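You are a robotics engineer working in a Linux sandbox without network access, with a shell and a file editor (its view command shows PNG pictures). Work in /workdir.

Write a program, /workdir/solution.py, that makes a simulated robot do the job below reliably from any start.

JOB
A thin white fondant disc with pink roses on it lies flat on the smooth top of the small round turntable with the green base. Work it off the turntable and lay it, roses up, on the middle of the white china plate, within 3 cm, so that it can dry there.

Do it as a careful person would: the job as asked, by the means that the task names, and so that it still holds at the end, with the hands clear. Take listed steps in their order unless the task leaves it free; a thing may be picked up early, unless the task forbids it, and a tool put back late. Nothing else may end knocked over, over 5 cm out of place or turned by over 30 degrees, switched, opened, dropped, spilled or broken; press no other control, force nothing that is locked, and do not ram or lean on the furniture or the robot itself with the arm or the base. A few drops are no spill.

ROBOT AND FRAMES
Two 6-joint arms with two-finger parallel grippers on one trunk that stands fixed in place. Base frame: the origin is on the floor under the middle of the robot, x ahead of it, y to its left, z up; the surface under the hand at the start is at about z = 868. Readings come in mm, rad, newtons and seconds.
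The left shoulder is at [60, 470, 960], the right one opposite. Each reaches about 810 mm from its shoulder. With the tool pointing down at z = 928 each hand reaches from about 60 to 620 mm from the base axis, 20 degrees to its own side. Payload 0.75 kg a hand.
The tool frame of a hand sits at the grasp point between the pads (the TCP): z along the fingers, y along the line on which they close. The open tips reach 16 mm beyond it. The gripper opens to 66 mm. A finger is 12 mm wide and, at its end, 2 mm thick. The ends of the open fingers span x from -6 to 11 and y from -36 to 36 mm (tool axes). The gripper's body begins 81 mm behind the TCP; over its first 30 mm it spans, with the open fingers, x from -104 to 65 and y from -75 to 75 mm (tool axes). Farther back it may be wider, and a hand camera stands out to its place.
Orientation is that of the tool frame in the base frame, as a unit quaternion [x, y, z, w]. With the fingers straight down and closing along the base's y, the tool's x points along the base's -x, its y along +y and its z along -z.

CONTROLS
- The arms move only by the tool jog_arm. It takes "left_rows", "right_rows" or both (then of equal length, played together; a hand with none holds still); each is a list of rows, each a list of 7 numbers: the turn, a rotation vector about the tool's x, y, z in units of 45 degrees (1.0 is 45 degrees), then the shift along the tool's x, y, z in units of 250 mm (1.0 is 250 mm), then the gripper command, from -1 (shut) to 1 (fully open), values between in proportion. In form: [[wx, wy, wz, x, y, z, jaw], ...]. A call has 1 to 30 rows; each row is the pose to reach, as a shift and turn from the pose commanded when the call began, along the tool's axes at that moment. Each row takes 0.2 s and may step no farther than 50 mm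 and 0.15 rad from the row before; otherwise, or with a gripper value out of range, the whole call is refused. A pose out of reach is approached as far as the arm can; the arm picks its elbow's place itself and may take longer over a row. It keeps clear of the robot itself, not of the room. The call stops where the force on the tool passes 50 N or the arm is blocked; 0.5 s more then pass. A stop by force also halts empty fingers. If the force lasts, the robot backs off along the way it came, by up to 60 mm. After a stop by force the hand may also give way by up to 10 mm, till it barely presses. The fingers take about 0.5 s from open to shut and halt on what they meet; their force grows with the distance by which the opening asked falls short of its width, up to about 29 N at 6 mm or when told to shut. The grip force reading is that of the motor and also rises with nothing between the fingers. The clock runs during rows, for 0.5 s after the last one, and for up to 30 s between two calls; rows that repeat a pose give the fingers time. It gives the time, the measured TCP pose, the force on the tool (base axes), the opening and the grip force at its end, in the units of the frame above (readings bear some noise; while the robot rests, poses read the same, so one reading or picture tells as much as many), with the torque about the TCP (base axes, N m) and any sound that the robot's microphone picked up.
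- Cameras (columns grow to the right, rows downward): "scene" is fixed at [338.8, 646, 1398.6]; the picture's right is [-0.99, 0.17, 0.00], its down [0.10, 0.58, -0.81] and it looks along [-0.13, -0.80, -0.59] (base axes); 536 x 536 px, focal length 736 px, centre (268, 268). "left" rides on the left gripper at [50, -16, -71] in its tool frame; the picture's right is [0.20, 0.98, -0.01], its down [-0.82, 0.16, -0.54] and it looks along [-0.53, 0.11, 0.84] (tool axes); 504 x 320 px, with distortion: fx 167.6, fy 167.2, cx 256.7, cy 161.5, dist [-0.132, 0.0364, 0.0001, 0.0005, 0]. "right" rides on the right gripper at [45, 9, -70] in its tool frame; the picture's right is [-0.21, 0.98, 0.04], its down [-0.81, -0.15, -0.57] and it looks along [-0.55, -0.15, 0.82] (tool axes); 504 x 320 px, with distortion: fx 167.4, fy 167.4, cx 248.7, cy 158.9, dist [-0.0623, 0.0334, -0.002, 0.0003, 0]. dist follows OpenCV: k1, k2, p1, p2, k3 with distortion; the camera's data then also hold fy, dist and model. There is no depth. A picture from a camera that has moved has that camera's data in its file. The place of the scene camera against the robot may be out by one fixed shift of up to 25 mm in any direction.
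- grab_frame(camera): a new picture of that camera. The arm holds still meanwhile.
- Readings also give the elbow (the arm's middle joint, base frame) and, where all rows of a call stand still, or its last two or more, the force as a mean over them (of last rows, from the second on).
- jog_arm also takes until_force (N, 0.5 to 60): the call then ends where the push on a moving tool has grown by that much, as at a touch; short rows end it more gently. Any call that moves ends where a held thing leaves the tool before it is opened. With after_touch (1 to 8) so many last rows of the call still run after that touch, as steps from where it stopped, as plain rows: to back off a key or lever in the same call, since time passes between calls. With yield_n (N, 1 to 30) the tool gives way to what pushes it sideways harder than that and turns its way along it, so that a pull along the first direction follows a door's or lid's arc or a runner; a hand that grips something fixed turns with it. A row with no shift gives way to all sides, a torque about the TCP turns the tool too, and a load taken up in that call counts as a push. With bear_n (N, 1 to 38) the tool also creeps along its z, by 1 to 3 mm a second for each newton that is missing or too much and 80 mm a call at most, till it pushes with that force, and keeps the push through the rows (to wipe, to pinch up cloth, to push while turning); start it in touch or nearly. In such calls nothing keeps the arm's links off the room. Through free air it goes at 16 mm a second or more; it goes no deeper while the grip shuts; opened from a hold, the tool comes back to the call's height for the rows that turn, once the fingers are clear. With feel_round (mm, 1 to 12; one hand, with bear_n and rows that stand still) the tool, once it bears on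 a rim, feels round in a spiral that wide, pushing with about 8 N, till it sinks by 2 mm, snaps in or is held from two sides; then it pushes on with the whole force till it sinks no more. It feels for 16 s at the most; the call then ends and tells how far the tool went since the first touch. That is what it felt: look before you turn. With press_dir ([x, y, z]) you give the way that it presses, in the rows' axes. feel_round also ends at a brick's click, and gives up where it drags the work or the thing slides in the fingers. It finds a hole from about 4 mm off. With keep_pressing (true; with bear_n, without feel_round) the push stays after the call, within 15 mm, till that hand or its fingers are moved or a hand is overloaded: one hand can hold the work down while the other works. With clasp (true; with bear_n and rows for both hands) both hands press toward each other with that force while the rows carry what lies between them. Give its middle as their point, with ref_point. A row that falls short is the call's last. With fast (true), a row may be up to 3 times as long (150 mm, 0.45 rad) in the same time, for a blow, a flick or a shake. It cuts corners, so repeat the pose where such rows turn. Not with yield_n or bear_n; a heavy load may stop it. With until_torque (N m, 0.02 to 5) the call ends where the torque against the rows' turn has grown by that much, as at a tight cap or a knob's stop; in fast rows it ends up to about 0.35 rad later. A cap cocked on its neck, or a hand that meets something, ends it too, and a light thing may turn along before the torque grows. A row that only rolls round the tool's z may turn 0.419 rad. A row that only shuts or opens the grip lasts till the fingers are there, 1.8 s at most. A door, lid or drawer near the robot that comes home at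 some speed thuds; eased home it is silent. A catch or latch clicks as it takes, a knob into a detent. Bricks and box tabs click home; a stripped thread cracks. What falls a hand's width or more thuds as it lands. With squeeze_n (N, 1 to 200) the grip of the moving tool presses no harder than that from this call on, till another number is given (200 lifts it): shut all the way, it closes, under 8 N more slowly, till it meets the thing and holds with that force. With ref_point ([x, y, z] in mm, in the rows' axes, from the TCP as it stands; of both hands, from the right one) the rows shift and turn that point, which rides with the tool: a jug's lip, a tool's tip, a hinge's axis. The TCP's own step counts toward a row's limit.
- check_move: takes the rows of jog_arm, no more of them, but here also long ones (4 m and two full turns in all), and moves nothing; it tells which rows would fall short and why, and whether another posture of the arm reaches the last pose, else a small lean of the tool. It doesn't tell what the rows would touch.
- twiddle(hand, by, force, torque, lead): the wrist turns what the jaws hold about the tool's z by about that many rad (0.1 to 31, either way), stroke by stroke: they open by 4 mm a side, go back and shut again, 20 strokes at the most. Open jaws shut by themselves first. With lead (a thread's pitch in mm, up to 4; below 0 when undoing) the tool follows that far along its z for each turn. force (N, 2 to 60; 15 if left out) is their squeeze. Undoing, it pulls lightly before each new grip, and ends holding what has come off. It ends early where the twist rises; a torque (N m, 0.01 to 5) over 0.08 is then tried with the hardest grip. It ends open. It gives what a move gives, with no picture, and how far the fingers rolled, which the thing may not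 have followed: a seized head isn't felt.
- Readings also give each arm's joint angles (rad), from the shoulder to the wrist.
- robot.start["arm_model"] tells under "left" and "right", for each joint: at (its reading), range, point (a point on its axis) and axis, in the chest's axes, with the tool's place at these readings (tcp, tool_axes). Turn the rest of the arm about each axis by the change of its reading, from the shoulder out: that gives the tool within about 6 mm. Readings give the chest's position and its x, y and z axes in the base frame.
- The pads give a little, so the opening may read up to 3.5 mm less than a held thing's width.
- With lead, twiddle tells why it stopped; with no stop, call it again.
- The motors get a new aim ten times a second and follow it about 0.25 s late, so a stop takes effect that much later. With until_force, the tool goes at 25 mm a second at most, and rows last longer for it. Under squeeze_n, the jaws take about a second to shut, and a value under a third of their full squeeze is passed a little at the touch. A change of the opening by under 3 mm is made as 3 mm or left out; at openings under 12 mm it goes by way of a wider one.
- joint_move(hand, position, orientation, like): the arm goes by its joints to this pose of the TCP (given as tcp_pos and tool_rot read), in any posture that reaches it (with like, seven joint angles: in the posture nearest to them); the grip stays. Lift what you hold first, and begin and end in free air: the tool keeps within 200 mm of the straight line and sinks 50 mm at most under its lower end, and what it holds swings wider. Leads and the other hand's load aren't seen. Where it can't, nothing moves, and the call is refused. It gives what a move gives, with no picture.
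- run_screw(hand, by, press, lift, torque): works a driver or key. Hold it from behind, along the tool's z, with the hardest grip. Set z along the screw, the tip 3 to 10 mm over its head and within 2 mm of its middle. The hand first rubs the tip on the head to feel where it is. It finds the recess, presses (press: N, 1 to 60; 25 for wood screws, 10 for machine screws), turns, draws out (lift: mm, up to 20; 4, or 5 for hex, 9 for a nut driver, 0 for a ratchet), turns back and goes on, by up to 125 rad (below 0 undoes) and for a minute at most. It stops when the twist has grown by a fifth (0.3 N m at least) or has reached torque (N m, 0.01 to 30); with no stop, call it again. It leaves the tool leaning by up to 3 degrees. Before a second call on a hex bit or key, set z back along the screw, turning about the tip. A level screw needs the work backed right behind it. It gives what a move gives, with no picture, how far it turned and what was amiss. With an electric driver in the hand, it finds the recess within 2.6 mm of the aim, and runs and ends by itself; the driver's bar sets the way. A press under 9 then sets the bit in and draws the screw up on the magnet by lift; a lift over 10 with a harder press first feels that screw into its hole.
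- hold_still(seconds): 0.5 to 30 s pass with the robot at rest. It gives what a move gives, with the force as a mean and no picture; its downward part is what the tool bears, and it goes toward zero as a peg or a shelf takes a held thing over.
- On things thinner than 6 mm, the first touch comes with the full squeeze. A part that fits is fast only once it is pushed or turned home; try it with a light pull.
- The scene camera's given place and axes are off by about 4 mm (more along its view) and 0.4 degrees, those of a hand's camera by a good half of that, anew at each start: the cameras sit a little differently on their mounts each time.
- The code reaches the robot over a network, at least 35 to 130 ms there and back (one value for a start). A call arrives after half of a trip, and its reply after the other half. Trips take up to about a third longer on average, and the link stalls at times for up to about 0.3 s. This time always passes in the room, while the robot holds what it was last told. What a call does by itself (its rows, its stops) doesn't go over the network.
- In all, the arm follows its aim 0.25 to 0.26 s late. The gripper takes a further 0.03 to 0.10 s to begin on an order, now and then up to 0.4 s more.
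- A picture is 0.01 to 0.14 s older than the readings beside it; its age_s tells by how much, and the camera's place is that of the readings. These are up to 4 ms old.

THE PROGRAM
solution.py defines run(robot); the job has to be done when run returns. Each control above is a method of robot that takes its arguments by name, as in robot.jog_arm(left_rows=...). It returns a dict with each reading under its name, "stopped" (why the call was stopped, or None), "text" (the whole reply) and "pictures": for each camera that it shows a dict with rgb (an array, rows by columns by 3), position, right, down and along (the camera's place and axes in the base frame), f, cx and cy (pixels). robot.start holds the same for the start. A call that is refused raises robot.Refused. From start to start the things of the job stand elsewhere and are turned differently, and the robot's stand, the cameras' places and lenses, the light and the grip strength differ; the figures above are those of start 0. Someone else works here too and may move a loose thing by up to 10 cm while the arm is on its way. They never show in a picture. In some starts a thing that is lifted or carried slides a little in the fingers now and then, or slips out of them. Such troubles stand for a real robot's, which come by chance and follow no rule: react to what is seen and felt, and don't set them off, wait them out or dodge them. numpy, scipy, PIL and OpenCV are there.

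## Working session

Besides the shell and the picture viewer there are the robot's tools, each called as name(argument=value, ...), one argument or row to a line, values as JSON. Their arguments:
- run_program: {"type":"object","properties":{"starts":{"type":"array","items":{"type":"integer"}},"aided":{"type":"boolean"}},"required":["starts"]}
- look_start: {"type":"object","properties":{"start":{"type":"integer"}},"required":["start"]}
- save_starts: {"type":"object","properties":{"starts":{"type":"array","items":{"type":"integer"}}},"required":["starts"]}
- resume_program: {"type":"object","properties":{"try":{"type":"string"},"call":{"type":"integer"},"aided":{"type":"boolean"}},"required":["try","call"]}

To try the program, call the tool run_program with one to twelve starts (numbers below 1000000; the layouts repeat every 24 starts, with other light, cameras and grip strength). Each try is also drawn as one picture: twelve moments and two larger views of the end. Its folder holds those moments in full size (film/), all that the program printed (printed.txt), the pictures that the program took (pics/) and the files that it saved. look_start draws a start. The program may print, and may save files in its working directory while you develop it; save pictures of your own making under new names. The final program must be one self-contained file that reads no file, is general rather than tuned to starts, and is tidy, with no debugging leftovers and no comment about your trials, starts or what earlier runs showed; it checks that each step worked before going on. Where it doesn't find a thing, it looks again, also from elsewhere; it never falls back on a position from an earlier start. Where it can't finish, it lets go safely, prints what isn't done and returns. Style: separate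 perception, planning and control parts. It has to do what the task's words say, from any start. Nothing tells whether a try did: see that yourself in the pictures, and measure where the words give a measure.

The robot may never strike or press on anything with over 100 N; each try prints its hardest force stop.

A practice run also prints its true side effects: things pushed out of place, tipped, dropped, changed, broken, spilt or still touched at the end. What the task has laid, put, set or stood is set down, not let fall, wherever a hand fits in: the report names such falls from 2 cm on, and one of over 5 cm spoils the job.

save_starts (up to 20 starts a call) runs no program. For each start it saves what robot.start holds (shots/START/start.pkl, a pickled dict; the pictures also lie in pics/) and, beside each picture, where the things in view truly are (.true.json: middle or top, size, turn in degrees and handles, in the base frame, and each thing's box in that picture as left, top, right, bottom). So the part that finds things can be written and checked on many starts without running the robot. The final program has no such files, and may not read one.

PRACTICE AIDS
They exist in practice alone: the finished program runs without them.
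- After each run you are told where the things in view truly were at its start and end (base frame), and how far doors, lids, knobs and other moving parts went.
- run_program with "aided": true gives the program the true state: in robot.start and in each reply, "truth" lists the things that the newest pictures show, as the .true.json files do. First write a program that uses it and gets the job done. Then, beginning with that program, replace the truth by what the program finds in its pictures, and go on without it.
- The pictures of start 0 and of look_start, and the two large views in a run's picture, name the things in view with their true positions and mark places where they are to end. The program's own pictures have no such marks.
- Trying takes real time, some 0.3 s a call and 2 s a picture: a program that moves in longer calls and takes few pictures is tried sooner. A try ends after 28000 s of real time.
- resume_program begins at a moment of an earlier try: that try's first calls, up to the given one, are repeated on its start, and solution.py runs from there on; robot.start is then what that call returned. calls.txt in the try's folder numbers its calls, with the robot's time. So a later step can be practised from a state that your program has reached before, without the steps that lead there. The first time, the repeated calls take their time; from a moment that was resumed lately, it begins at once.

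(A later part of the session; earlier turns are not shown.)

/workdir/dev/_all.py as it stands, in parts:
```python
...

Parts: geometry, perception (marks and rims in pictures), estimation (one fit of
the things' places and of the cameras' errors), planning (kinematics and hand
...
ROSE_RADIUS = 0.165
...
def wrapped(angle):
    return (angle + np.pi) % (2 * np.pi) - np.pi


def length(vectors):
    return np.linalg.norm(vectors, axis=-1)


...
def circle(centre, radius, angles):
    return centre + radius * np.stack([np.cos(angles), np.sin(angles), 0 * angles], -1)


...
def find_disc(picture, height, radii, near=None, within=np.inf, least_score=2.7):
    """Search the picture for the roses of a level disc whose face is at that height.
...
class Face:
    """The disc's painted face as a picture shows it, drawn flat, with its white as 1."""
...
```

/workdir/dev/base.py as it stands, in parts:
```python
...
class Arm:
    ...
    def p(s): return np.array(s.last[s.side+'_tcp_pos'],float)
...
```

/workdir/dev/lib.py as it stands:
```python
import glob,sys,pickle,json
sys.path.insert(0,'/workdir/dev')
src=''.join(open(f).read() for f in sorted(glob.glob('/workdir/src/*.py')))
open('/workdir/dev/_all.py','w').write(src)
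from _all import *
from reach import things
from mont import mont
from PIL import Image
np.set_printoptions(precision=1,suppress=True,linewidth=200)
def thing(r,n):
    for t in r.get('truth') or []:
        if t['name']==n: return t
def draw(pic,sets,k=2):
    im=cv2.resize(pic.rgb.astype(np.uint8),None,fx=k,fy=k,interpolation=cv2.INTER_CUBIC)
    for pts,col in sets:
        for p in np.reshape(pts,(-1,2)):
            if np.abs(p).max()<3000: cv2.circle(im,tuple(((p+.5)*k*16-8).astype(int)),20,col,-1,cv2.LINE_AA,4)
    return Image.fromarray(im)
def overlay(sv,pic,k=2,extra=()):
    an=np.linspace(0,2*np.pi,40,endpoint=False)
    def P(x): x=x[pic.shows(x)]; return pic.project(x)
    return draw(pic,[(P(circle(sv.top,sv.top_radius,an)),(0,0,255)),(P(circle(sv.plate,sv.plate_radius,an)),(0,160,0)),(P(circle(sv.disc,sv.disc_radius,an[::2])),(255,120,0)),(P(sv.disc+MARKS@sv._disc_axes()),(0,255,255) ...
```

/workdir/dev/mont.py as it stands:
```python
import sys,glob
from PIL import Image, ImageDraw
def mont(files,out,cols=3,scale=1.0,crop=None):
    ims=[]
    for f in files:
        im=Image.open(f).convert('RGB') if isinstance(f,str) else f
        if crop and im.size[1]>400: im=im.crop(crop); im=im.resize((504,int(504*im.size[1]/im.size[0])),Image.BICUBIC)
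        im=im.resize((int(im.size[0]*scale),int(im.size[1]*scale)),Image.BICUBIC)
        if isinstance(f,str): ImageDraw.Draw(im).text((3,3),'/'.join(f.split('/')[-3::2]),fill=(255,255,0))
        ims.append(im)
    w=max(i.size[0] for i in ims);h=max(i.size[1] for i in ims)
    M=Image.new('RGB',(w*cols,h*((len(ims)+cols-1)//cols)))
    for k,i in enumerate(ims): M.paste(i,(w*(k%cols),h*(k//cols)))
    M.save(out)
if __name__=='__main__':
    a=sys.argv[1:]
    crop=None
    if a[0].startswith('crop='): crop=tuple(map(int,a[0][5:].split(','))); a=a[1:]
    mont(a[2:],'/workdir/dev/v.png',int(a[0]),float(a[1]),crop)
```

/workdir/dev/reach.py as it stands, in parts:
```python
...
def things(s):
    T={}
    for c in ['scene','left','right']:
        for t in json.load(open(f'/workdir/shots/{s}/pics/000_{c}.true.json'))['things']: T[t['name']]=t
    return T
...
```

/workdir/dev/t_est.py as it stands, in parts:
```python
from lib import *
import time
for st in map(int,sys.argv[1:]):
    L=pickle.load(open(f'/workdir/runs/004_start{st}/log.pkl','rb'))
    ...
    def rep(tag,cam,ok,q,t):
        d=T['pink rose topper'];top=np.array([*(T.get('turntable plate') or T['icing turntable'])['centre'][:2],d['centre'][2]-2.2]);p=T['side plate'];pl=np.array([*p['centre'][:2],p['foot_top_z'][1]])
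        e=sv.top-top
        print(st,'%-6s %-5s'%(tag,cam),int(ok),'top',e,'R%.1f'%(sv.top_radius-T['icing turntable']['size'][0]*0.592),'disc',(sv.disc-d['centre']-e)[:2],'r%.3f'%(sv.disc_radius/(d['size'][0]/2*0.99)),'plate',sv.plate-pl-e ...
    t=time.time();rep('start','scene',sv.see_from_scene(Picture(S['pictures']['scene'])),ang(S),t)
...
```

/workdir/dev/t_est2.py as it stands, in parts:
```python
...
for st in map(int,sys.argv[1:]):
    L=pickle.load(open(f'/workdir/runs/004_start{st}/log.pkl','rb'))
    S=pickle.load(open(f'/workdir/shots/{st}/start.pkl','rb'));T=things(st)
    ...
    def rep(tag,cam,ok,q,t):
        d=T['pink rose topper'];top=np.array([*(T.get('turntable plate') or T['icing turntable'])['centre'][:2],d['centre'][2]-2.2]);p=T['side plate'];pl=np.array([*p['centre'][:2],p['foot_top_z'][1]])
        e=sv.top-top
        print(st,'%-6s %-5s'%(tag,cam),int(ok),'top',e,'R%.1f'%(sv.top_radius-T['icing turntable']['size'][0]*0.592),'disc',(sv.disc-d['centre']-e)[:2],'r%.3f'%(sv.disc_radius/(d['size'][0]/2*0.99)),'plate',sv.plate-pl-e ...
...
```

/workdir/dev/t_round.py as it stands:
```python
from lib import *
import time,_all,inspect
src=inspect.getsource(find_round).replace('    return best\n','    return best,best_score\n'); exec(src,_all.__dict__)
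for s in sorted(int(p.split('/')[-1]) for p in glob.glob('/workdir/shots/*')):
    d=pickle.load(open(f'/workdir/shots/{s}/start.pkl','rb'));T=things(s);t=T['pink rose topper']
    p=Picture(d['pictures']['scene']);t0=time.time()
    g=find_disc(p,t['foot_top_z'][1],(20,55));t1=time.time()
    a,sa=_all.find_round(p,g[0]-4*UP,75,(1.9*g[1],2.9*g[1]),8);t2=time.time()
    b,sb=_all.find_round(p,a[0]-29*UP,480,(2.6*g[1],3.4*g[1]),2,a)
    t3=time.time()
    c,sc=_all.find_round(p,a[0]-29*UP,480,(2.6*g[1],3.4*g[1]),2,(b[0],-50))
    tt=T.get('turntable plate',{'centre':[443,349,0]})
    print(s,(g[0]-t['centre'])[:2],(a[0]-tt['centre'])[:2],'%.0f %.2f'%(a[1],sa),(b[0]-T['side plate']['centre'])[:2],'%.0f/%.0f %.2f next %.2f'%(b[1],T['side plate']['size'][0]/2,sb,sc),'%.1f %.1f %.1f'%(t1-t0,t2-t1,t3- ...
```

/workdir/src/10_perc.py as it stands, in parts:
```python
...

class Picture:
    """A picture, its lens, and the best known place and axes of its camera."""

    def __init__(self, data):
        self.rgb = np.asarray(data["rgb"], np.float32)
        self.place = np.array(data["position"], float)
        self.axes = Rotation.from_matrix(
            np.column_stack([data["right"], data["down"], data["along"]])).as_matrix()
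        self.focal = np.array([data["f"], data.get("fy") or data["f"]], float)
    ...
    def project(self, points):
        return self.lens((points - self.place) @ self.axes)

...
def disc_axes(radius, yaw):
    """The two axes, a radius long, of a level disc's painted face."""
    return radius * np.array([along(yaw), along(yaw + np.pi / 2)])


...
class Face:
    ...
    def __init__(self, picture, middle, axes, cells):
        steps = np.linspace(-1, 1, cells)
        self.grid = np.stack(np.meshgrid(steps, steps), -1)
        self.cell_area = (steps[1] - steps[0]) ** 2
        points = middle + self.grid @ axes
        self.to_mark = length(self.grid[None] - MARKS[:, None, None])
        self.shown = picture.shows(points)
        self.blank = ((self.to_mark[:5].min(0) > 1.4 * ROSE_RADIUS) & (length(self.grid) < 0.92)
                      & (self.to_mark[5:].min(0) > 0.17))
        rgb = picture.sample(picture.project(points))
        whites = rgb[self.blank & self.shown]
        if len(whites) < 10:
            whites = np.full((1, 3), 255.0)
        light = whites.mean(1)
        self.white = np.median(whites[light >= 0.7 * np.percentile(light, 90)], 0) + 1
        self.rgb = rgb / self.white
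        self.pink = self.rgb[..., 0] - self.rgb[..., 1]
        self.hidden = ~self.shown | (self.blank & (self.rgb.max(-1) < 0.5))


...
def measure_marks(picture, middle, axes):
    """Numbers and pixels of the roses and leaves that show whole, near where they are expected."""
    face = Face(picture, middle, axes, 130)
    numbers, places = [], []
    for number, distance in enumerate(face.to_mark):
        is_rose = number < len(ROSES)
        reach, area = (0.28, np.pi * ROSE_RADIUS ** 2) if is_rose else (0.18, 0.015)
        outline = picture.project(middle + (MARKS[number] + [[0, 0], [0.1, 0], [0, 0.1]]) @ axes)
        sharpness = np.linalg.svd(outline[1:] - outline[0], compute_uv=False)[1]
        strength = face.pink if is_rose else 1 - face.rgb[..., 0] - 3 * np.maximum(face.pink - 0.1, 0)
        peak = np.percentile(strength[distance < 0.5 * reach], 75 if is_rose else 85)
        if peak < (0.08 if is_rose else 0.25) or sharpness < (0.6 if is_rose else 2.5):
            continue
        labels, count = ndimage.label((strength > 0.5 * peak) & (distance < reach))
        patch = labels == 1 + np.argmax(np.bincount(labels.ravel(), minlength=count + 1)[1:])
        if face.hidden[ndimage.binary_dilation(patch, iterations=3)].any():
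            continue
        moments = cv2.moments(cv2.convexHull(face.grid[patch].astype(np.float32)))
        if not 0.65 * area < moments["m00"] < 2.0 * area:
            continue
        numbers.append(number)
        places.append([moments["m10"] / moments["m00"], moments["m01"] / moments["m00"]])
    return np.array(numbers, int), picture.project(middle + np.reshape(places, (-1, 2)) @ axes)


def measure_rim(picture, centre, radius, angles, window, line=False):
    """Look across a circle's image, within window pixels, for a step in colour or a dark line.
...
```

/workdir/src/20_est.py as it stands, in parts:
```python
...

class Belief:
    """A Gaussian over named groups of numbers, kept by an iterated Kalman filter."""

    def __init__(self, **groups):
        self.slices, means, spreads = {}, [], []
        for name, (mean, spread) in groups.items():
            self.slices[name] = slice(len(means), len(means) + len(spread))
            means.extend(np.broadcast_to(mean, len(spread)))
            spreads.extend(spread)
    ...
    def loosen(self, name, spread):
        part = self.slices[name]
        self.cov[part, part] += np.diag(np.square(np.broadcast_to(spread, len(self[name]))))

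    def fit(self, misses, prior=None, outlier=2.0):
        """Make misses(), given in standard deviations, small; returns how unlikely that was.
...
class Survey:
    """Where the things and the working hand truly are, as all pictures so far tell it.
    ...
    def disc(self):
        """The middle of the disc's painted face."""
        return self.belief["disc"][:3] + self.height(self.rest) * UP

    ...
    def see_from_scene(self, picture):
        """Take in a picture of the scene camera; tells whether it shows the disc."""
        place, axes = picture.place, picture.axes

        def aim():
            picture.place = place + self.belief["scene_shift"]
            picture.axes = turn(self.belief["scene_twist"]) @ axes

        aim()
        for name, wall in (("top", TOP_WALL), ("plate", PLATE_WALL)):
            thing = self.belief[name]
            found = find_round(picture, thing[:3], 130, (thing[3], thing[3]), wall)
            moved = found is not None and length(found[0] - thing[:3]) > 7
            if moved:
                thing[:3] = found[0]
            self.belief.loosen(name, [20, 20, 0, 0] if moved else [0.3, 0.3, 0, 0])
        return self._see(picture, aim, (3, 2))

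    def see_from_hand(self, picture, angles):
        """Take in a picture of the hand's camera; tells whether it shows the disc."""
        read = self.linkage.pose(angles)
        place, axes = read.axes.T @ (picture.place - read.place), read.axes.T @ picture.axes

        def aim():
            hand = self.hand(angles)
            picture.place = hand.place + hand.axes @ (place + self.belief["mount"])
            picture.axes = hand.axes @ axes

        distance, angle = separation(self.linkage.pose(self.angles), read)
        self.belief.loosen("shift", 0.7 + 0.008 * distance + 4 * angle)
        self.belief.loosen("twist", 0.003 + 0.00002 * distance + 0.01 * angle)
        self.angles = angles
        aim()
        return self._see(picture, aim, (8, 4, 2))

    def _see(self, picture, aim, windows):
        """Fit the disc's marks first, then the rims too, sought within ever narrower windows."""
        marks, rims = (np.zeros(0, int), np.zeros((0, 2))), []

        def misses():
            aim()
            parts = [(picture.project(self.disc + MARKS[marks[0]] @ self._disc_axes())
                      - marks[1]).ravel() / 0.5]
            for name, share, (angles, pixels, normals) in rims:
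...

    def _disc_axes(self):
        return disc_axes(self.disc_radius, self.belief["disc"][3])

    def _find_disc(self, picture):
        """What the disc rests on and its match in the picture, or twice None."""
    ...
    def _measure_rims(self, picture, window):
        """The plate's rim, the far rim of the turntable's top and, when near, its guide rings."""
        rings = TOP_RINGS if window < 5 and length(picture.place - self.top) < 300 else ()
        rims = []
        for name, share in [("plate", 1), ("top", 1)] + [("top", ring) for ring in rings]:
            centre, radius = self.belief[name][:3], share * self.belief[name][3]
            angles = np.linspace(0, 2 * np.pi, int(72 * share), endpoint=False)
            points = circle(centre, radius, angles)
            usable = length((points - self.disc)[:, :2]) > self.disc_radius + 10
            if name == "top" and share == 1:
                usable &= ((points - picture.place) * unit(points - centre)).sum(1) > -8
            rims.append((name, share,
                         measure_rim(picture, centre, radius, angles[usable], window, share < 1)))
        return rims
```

View /workdir/dev/v.png

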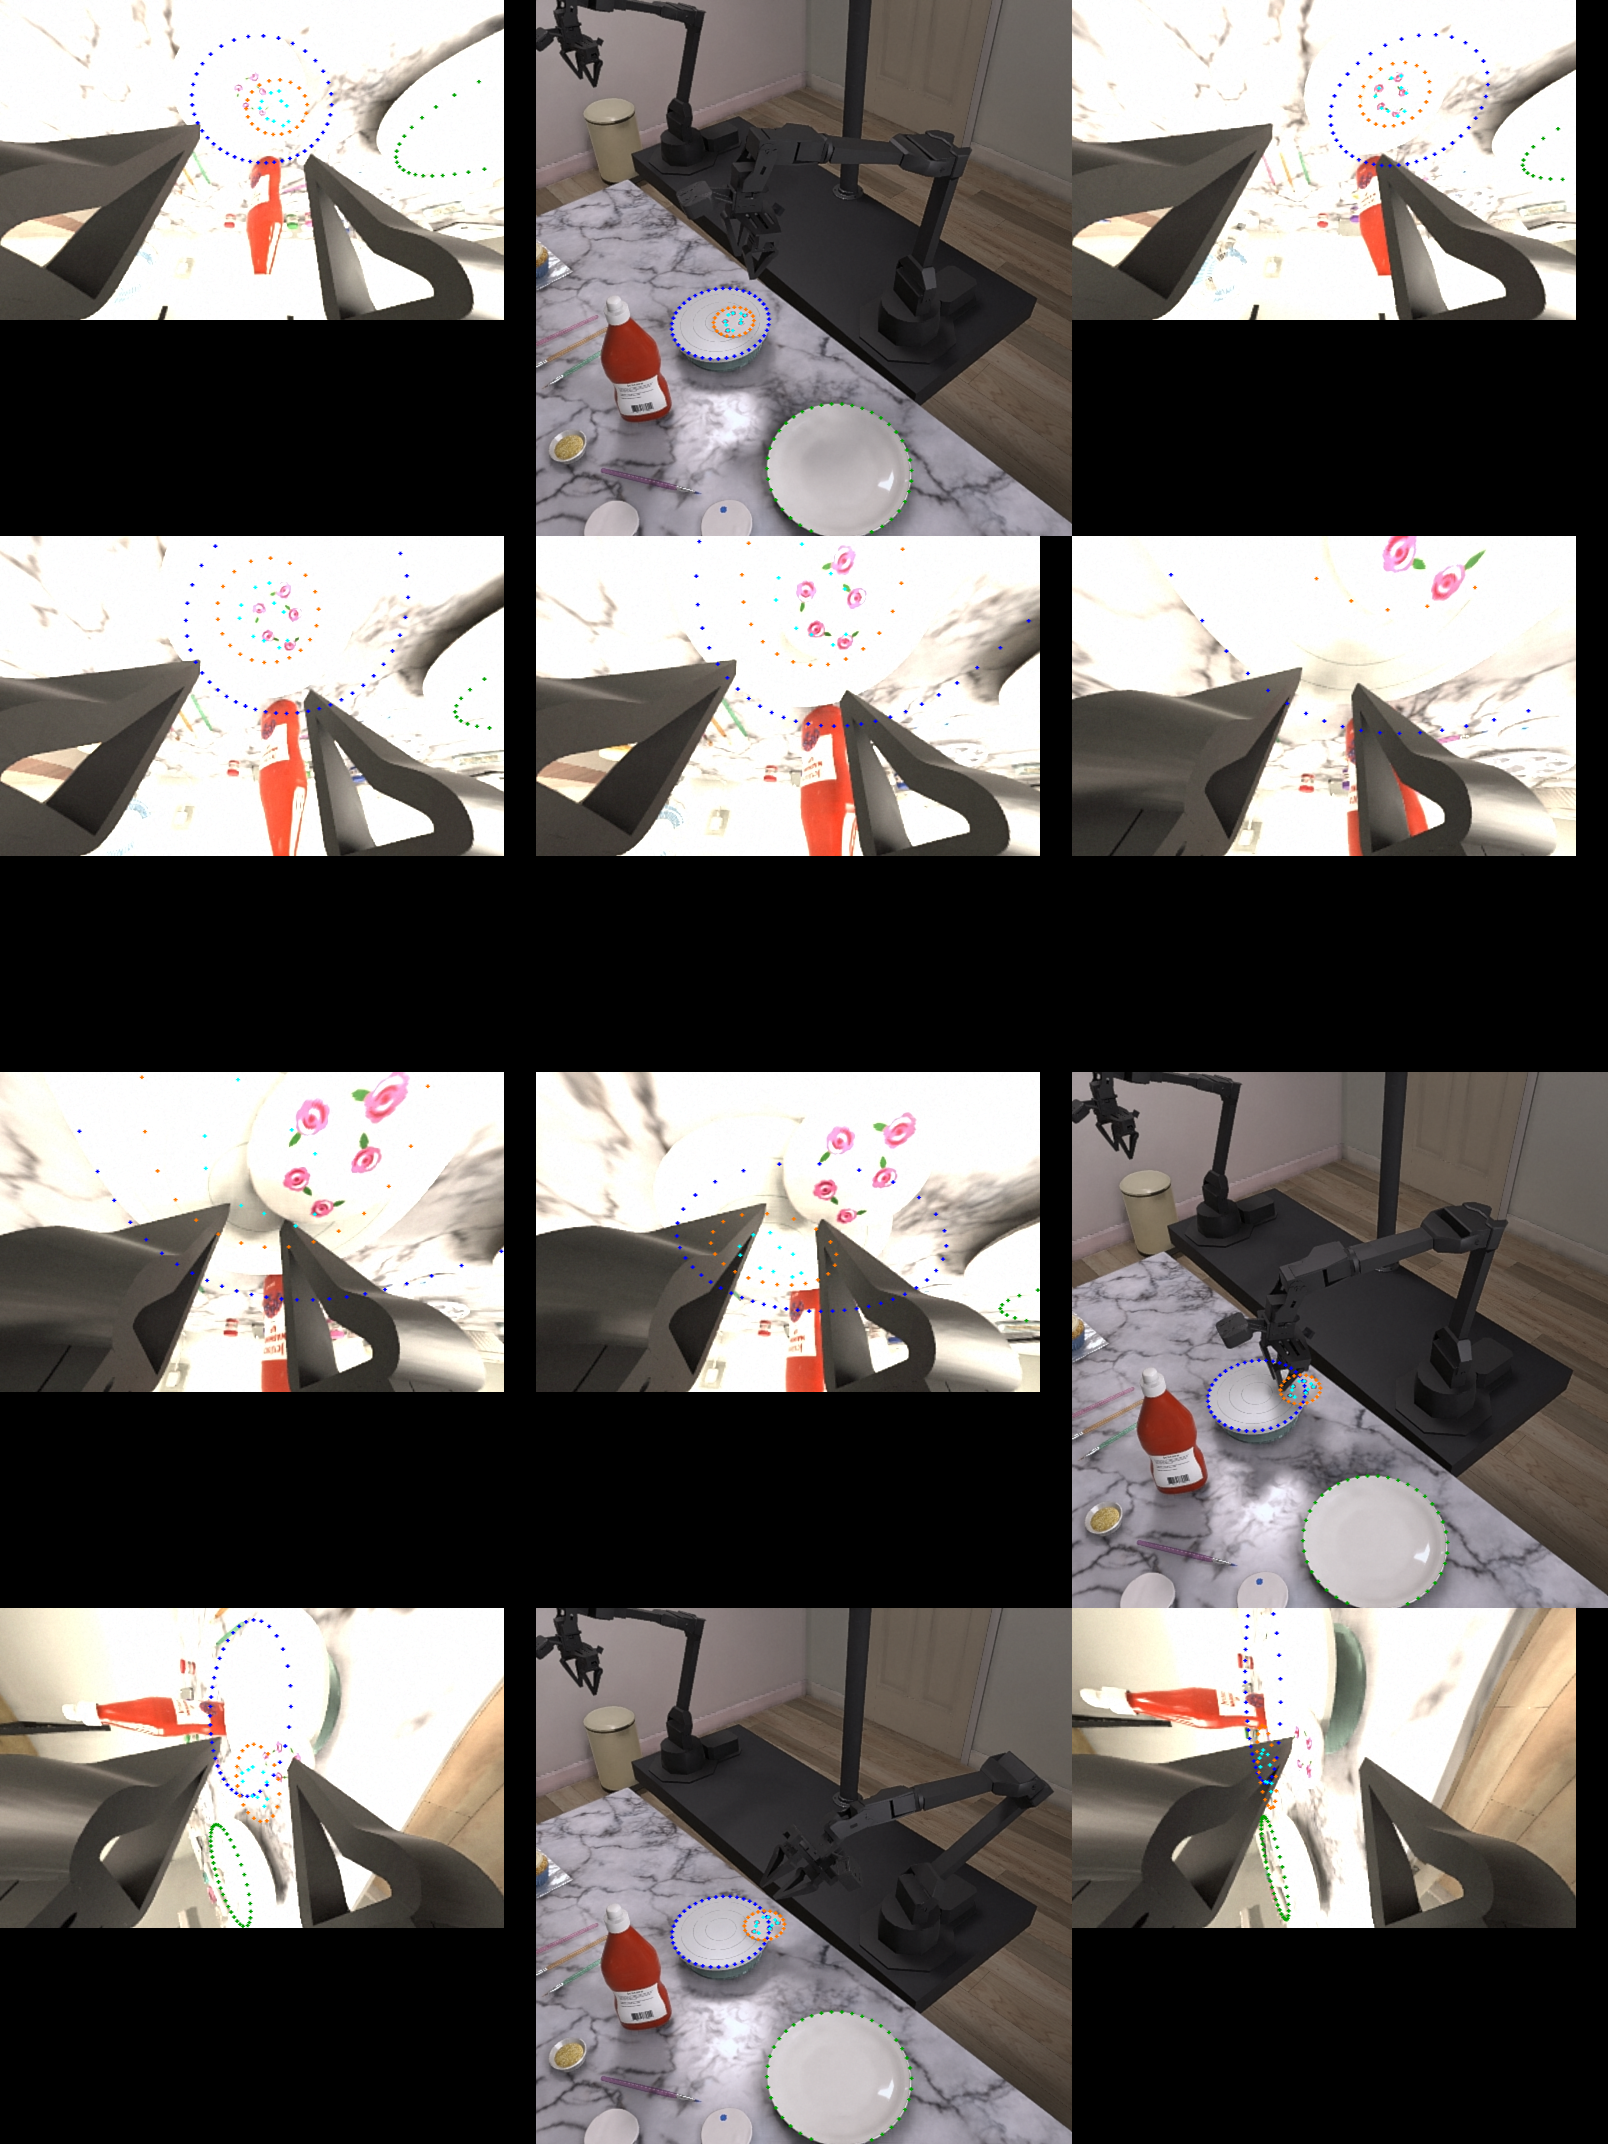

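```bash
cd /workdir && python3 - <<'E'
s=open('src/20_est.py').read()
a=s.index("    def _see(self"); b=s.index("    def _disc_axes")
s=s[:a]+'''    def _see(self, picture, aim, windows, disc_known):
        """Fit the disc's marks first, then the rims too, sought within ever narrower windows.

        Where the marks lie far off, the hand is taken to be elsewhere if disc_known, else the disc.
        """
        belief = self.belief
        prior = belief.mean.copy(), belief.cov
        marks, rims = NO_MARKS, []

        def misses():
            aim()
            expected = picture.project(self.disc + MARKS[marks.numbers] @ self._disc_axes())
            return np.concatenate([(expected - marks.pixels).ravel() / marks.noise]
                                  + [self._rim_misses(picture, rim) / RIM_NOISE[rim.thing]
                                     for rim in rims])

        rest, found = self._find_disc(picture)
        if found:
            middle, radius, yaw = found
            marks = measure_marks(picture, middle, disc_axes(radius, yaw))
            changed = rest != self.rest or abs(wrapped(yaw - belief["disc"][3])) > 0.5
            if changed or belief.fit(misses, prior, outlier=10) > 25:
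                belief.mean, belief.cov = prior
                if disc_known and not changed:
                    belief.loosen("shift", 15)
                    belief.loosen("twist", 0.03)
                else:
                    belief["disc"][:] = middle[0], middle[1], DISC_THICKNESS, yaw
                    belief.loosen("disc", [30, 30, 0, 0.5])
                self.rest, prior = rest, (belief.mean.copy(), belief.cov)
                belief.fit(misses, prior, outlier=10)
        for window in windows:
            aim()
            rims = self._measure_rims(picture, window)
            belief.fit(misses, prior, outlier=1.0)
        aim()
        rims = [self._confirmed(picture, rim) for rim in self._measure_rims(picture, 4)]
        belief.fit(misses, prior)
        aim()
        return found is not None

'''+s[b:]
s=s.replace('''            rims.append((name, share,
                         measure_rim(picture, centre, radius, angles[usable], window, share < 1)))
        return rims
''','''            rims.append(Rim(name, share, *measure_rim(picture, centre, radius, angles[usable],
                                                      window, line=share < 1)))
        return rims

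    def _rim_misses(self, picture, rim):
        thing = self.belief[rim.thing]
        expected = picture.project(circle(thing[:3], rim.share * thing[3], rim.angles))
        return ((expected - rim.pixels) * rim.normals).sum(1)

    def _confirmed(self, picture, rim):
        """The points that lie on the rim's circle; none unless they are many and most."""
        keep = np.abs(self._rim_misses(picture, rim)) < 1.1
        keep &= keep.sum() >= max(7, 0.55 * len(keep))
        return rim._replace(angles=rim.angles[keep], pixels=rim.pixels[keep],
                            normals=rim.normals[keep])
''')
s=s.replace("return self._see(picture, aim, (3, 2))","return self._see(picture, aim, (4, 2), False)")
s=s.replace("return self._see(picture, aim, (8, 4, 2))","return self._see(picture, aim, (8, 4, 2), disc_known)")
s=s.replace("def see_from_hand(self, picture, angles):","def see_from_hand(self, picture, angles, disc_known=False):")
s=s.replace('''class Belief:''','''Rim = namedtuple("Rim", "thing share angles pixels normals")   # share: of the thing's radius


class Belief:''')
open('src/20_est.py','w').write(s)
s=open('src/10_perc.py').read()
s=s.replace('''class Picture:''','''Marks = namedtuple("Marks", "numbers pixels noise")
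NO_MARKS = Marks(np.zeros(0, int), np.zeros((0, 2)), 1.0)


class Picture:''')
s=s.replace('''    """Numbers and pixels of the roses and leaves that show whole, near where they are expected."""''','''    """The roses and leaves that show whole, near where a rough match of the disc has them.

    If they are too few, the roses of that match stand in for them.
    """''')
s=s.replace("peak = np.percentile(strength[distance < 0.5 * reach], 75 if is_rose else 85)","peak = np.percentile(strength[distance < 0.6 * reach], 80 if is_rose else 90)")
s=s.replace('''    return np.array(numbers, int), picture.project(middle + np.reshape(places, (-1, 2)) @ axes)''','''    if len(numbers) < 3:
        return Marks(np.arange(len(ROSES)), picture.project(middle + ROSES @ axes), 1.5)
    return Marks(np.array(numbers), picture.project(middle + np.array(places) @ axes), 0.5)''')
open('src/10_perc.py','w').write(s)
s=open('dev/t_est.py').read()
s=s.replace("import time\n","import time,_all\nINFO=[]\n_m=_all.measure_marks\ndef mm(*a):\n    r=_m(*a);INFO.append('m%d'%len(r.numbers) if r.noise<1 else 'coarse');return r\n_all.measure_marks=mm\n_c=Survey._confirmed\ndef cc(s,p,rim):\n    r=_c(s,p,rim);INFO.append('%d/%d'%(len(r.angles),len(rim.angles)));return r\nSurvey._confirmed=cc\n").replace("'%.2fs'%(time.time()-t))","*INFO);INFO.clear()")
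open('dev/t_est.py','w').write(s)
E
cd dev; python3 t_est.py 8 0 14 | grep -v "[0-9h] *scene"
```

```text
8 start  scene 1 top [13.2 19.3 10.1] R-1.9 disc [ 0.  -0.8] r0.973 plate [ -0.6 -10.2   1.8] R-3.0 dtip [-13.2 -19.3 -10.1] m5 58/58 40/40
8 high   left  1 top [ 7.4 10.6  9. ] R-0.8 disc [-0.6 -1.7] r0.977 plate [-2.6 -9.8 -2.6] R-1.4 dtip [  1.7   1.9 -12.6] coarse 22/22 9/15 0/0 0/0 0/0
8 high2  left  1 top [1.4 6.9 1.6] R0.5 disc [-0.5 -0.6] r0.993 plate [-1.3 -3.  -1.5] R0.2 dtip [ 1.3  7.8 -7.7] coarse 14/14 21/28 0/1 0/0 0/0
8 mid    left  1 top [ 0.4  3.9 -1.4] R1.1 disc [-0.5 -0.1] r0.999 plate [-0.9 -0.1 -1.6] R1.0 dtip [-0.9  6.4 -4.1] coarse 9/9 12/15 0/1 0/0 0/0
8 low    left  1 top [ 0.6  2.5 -2.7] R1.4 disc [-0.3  0.1] r1.001 plate [-0.6  1.2 -1.1] R1.2 dtip [-1.4  6.4 -2.8] coarse 7/7 21/24 0/1 0/0 0/0
8 low2   left  0 top [ 0.7  1.7 -2.9] R1.5 disc [-0.5  0.2] r1.003 plate [-0.7  1.6 -1.4] R1.4 dtip [-2.1  6.4 -2.3] 0/0 18/18 0/0 10/10 11/11
8 low3   left  1 top [ 1.6  1.8 -2.7] R1.4 disc [-1.7  1.4] r1.024 plate [-1.7  1.5 -1.5] R1.4 dtip [-2.6  6.4 -2.7] m4 0/3 21/23 0/5 0/2 7/7
8 low4   left  1 top [ 1.1  1.2 -3.4] R1.6 disc [-1.5  0.3] r1.028 plate [-1.7  2.1 -1.5] R1.6 dtip [-1.8  6.7 -3.4] m3 10/11 12/13 0/4 0/4 0/2
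8 side1  left  1 top [ 1.3  2.2 -3.8] R1.5 disc [-1.6 -0.1] r1.025 plate [-1.8  2.1 -1.7] R1.6 dtip [  4.1   0.8 -11.3] coarse 23/24 14/18 0/0 0/0 0/0
8 side2  left  1 top [ 1.5  1.7 -4.8] R1.7 disc [-1.7 -0.2] r1.026 plate [-1.7  2.8 -1.6] R1.8 dtip [ 4.2  0.9 -9.3] coarse 23/23 10/13 0/1 0/0 0/1
8 plate1 left  0 top [ 2.2  2.1 -4.7] R1.7 disc [-1.6 -0.2] r1.026 plate [-1.6  2.7 -1.5] R1.8 dtip [-0.8 -8.6 -6.4] 23/27 0/0
8 plate2 left  0 top [ 2.3  2.4 -4.5] R1.6 disc [-1.6 -0.4] r1.025 plate [-1.7  2.4 -1.5] R1.7 dtip [ 0.1 -8.6 -6. ] 18/22 0/0
0 start  scene 1 top [-3.8 46.5 15.5] R-4.0 disc [ 2.3 -1.2] r0.956 plate [  3.1 -18.8  -2.2] R-5.1 dtip [  3.8 -46.5 -15.5] m5 70/70 37/37
0 high   right 1 top [-3.1  5.   4.1] R-0.5 disc [ 0.3 -0.4] r0.997 plate [ 0.2 -5.3 -1.8] R-0.6 dtip [ 3.9 -2.5 -7.1] m10 0/3 54/54 10/10 21/21 36/36
0 high2  right 1 top [-1.9  2.4  0.8] R0.3 disc [-0.2  0. ] r1.007 plate [-0.6 -1.  -0.3] R0.1 dtip [ 1.4 -0.1 -3.6] m6 10/10 40/41 11/11 22/22 30/31
0 mid    right 1 top [-1.3  1.5 -0.1] R0.6 disc [-0.5  0.2] r1.009 plate [-1.  -0.3 -1. ] R0.7 dtip [ 1.6 -1.4 -3. ] m7 10/10 50/51 10/11 23/24 35/35
0 low    right 0 top [-1.2  1.2 -0.1] R0.6 disc [-0.5  0.2] r1.009 plate [-1.1 -0.2 -1. ] R0.7 dtip [ 1.5 -1.2 -2.6] 7/7 40/43 11/11 24/24 34/35
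0 low2   right 0 top [-0.9  1.  -0.5] R0.8 disc [-0.7  0.2] r1.011 plate [-1.3  0.3 -1. ] R0.9 dtip [ 1.3 -1.5 -1.9] 0/0 29/32 8/9 18/18 28/28
0 low3   right 0 top [-0.9  1.  -0.6] R0.8 disc [-0.6  0.2] r1.011 plate [-1.3  0.3 -1. ] R0.9 dtip [ 1.9 -1.3 -2.6] 0/0 24/28 8/8 14/15 24/25
0 low4   right 1 top [-0.4  0.4 -1.3] R1.1 disc [-0.8  0.3] r1.016 plate [-1.5  1.3 -1.3] R1.3 dtip [ 3.4 -1.8 -2.7] m5 0/0 29/31 10/10 9/9 15/16
0 side1  right 1 top [-0.8  0.7 -1.4] R1.0 disc [-0.6  0.1] r1.016 plate [-1.2  1.2 -0.9] R1.2 dtip [ 6.6 -3.3  0.1] m4 49/52 43/46 8/8 13/13 25/26
0 side2  right 1 top [-0.9  0.8 -1.6] R1.1 disc [-0.5  0. ] r1.017 plate [-1.2  1.3 -0.6] R1.2 dtip [ 7.5 -2.9  1.1] m5 48/50 39/47 0/5 10/11 17/27
0 plate1 right 0 top [-1.1  1.1 -1.6] R1.0 disc [-0.4 -0.1] r1.016 plate [-1.   1.1 -0.5] R1.1 dtip [ 4.5 -2.5 -5.2] 24/27 0/0 0/0 0/0 0/0
0 plate2 right 0 top [-1.2  1.1 -1.7] R1.1 disc [-0.4 -0.1] r1.017 plate [-1.   1.1 -0.5] R1.1 dtip [ 4.8 -2.4 -4.8] 30/33 0/0 0/0 0/0 0/0
14 start  scene 1 top [  6.4 -16.3   1. ] R-1.3 disc [-0.3 -0.3] r0.986 plate [ 1.5 -9.1  3.8] R-3.9 dtip [-6.4 16.3 -1. ] m6 25/30 40/40
14 high   right 1 top [-1.5 -6.2  2.6] R-0.8 disc [ 0.1 -0.5] r0.986 plate [ 1.4 -7.8  3.8] R-3.1 dtip [ 0.7 -1.2 -1.8] m8 13/13 58/58 0/0 19/19 51/51
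14 high2  right 1 top [-2.1 -4.  -2.5] R0.6 disc [-0.  -0.3] r1.005 plate [ 1.3 -4.6  3.7] R-1.7 dtip [-0.7  1.4  1.7] m8 0/0 44/45 0/0 19/19 40/40
14 mid    right 1 top [-2.4 -3.8 -5.6] R1.3 disc [-0.1 -0.2] r1.015 plate [ 0.8 -2.5  3.3] R-0.7 dtip [-0.7  0.3  4.6] m9 0/5 52/52 0/0 20/20 44/44
14 low    right 1 top [-2.5 -4.1 -7.4] R1.7 disc [-0.1 -0.2] r1.021 plate [ 0.7 -1.5  3.2] R-0.2 dtip [-1.5  1.   6.1] m6 0/0 44/45 0/0 22/22 37/37
14 low2   right 0 top [-2.4 -3.9 -6.9] R1.7 disc [-0.1 -0.1] r1.020 plate [ 0.8 -1.7  3.3] R-0.3 dtip [-1.5  1.7  6.3] 0/0 30/34 0/0 20/20 30/30
14 low3   right 1 top [-1.4 -3.6 -7.6] R2.1 disc [2.5 0.8] r1.024 plate [ 0.4 -0.9  3.4] R0.1 dtip [2.7 0.9 4.7] m6 0/0 31/35 0/0 16/16 30/30
14 low4   right 1 top [-0.9 -3.5 -6.1] R1.7 disc [2.3 0.7] r1.021 plate [ 0.6 -1.9  3.8] R-0.3 dtip [2.  1.3 4.8] m5 0/6 28/34 0/0 7/7 27/27
14 side1  right 1 top [-0.7 -4.  -6.3] R1.6 disc [-0.5  0.3] r1.017 plate [ 0.5 -1.8  2.4] R-0.4 dtip [0.3 7.8 9.2] m5 22/24 38/40 0/0 17/17 31/31
14 side2  right 1 top [-0.5 -3.8 -6.9] R1.6 disc [-0.5  0.2] r1.016 plate [ 0.3 -1.5  1.9] R-0.4 dtip [0.5 8.6 9.8] m5 36/43 43/43 0/0 9/16 25/39
14 plate1 right 0 top [-0.2 -3.4 -7.3] R1.7 disc [-0.7  0.2] r1.018 plate [ 0.2 -1.1  1.7] R-0.2 dtip [-0.6  6.6 10.7] 21/22 0/0 0/0 0/0 0/0
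14 plate2 right 0 top [-0.1 -3.7 -7.4] R1.7 disc [-0.7  0.3] r1.018 plate [ 0.2 -1.1  1.8] R-0.2 dtip [-0.5  7.4  9.7] 25/31 0/0 0/0 0/0 0/0
```

```bash
cd /workdir/dev && cat > t_m.py <<'E'
from lib import *
ims=[]
for st in (8,0,3):
    L=pickle.load(open(f'/workdir/runs/004_start{st}/log.pkl','rb'))
    for tag,cam,r,rd in L:
        if cam=='scene' or tag not in('mid','low','low3','low4','side1','side2'): continue
        pic=Picture(r['pictures'][cam]);t=thing(r,'pink rose topper')
        g=t and find_disc(pic,t['centre'][2]+2,(20,55))
        if not g: continue
        f=Face(pic,g[0],disc_axes(*g[1:]),130);m=measure_marks(pic,g[0],disc_axes(*g[1:]))
        print(st,tag,m.numbers,m.noise)
        a=np.clip(f.rgb*230,0,255);a[f.hidden]*=[0.5,0.5,1]
        ims.append(Image.fromarray(np.hstack([a,np.clip(f.pink*600,0,255)[...,None].repeat(3,2)]).astype(np.uint8)))
mont(ims,'v.png',5)
E
python3 t_m.py
```

```text
8 mid [0 1 2 3 4] 1.5
8 low [0 1 2 3 4] 1.5
8 low3 [0 1 2 3] 0.5
8 low4 [0 1 4] 0.5
8 side1 [0 1 2 3 4] 1.5
8 side2 [0 1 2 3 4] 1.5
0 mid [0 1 2 3 5 6 8] 0.5
0 low4 [1 2 3 4 8] 0.5
0 side1 [0 1 2 3] 0.5
0 side2 [0 1 2 3 4] 0.5
3 mid [0 1 2 3 4 5 6 7 8] 0.5
3 low [0 1 2 3 4 8] 0.5
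3 low3 [0 1 2 3 4 5 6 8] 0.5
3 low4 [0 1 2] 0.5
3 side1 [0 1 2 3 4] 0.5
3 side2 [0 1 2 3 4] 0.5
```

View /workdir/dev/v.png

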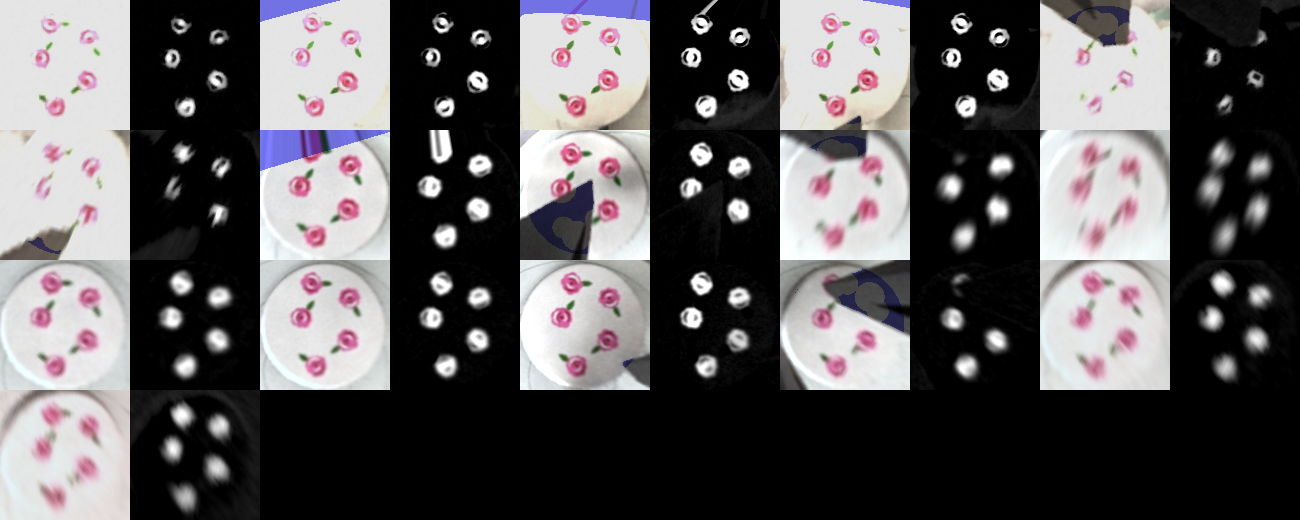

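```bash
cd /workdir && python3 - <<'E'
s=open('src/10_perc.py').read()
s=s.replace('''        self.hidden = ~self.shown | (self.blank & (self.rgb.max(-1) < 0.5))''','''        dark = self.rgb.max(-1) < np.where(self.blank, 0.5, 0.35)
        self.hidden = ~self.shown | (dark & leafless & (self.pink < 0.1))''')
s=s.replace('''        self.blank = ((self.to_mark[:5].min(0) > 1.4 * ROSE_RADIUS) & (length(self.grid) < 0.92)
                      & (self.to_mark[5:].min(0) > 0.17))''','''        leafless = (self.to_mark[5:].min(0) > 0.17) & (length(self.grid) < 0.92)
        self.blank = leafless & (self.to_mark[:5].min(0) > 1.4 * ROSE_RADIUS)''')
s=s.replace("if not 0.65 * area < moments","if not 0.35 * area < moments")
s=s.replace("(strength > 0.5 * peak) & (distance < reach)","(strength > 0.45 * peak) & (distance < reach)")
open('src/10_perc.py','w').write(s)
E
cd dev; python3 t_m.py; python3 - <<'E'
from lib import *
for s in range(24):
    T=things(s);d=T['pink rose topper'];p=T['side plate'];t=T.get('turntable plate') or T.get('icing turntable') or d
    c=np.array(t['centre']);pc=np.array(p['centre'])
    near=[]
    for n,x in T.items():
        if n in('pink rose topper','side plate','turntable plate','icing turntable'): continue
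        v=np.array(x['centre'])-c;w=np.array(x['centre'])-pc
        if (v[0]<40 and length(v[:2])<330) or (w[0]<40 and length(w[:2])<300): near.append('%s%s h%d'%(n[:10],v[:2].astype(int),x['foot_top_z'][1]-p['foot_top_z'][0]))
    print(s,c.astype(int),'d',(d['centre']-c)[:2].astype(int),'pl',(pc-c)[:2].astype(int),'tbl',p['foot_top_z'][0],near)
E
```

```text
8 mid [0 1 2 3 4 5 6 7 8 9] 0.5
8 low [0 1 2 3 4 5 6 7 8 9] 0.5
8 low3 [0 1 2 3 5 6 7 8 9] 0.5
8 low4 [0 1 2 3 4 5 6 7 8 9] 0.5
8 side1 [0 1 2 8] 0.5
8 side2 [1 2 3 4] 0.5
0 mid [0 1 2 3 5 6 7 8] 0.5
0 side1 [0 1 2 3] 0.5
0 side2 [0 1 2 3 4] 0.5
3 mid [0 1 2 3 4 5 6 7 8 9] 0.5
3 low [0 1 2 3 4 5 6 7 8 9] 0.5
3 low3 [0 1 2 3 4 5 6 7 8 9] 0.5
3 side1 [0 1 2 3 4] 0.5
3 side2 [0 1 2 3 4] 0.5
0 [398 -83 909] d [-38   7] pl [-63 244] tbl 868.0 []
1 [ 364 -151  922] d [39  7] pl [-42 222] tbl 874.0 []
2 [ 434 -100  882] d [  3 -46] pl [  3 241] tbl 839.0 []
3 [383 -69 804] d [ -9 -23] pl [-49 207] tbl 767.0 []
4 [ 421  -76 1003] d [-18 -20] pl [-37 251] tbl 954.0 []
5 [504 -92 971] d [21 27] pl [-24 228] tbl 923.0 []
6 [ 417 -146  979] d [-21  19] pl [-32 242] tbl 931.0 []
7 [ 409 -160  896] d [14 21] pl [  1 272] tbl 852.0 []
8 [ 429  368 1016] d [0 0] pl [ 27 306] tbl 961.0 []
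9 [382 -81 911] d [-15 -30] pl [ 32 247] tbl 869.0 []
10 [ 394  397 1038] d [22 31] pl [ -9 270] tbl 991.0 []
11 [501 -48 816] d [-26 -31] pl [-74 207] tbl 779.0 []
12 [ 393 -130  819] d [29 12] pl [-36 237] tbl 781.0 []
13 [ 450 -174  809] d [-24  18] pl [ -7 235] tbl 770.0 []
14 [ 470 -386 1004] d [-7  1] pl [-43 216] tbl 955.0 ['washing-up[ -41 -210] h252']
15 [ 420 -120  817] d [-32 -16] pl [ 12 245] tbl 775.0 []
16 [ 391 -226  948] d [19 34] pl [ 17 266] tbl 903.0 []
17 [405 -72 923] d [ 15 -16] pl [-46 204] tbl 879.0 []
18 [ 434 -149 1024] d [-17 -19] pl [ 41 270] tbl 973.0 []
19 [ 384 -118  891] d [-2  0] pl [-23 219] tbl 847.0 []
20 [ 421 -128  798] d [-12  18] pl [-16 226] tbl 759.0 []
21 [ 384 -140  911] d [25 10] pl [ 17 253] tbl 866.0 []
22 [ 431 -133  870] d [ 5 19] pl [ 36 225] tbl 826.0 []
23 [ 548 -265  934] d [ -5 -23] pl [-54 330] tbl 885.0 []
```

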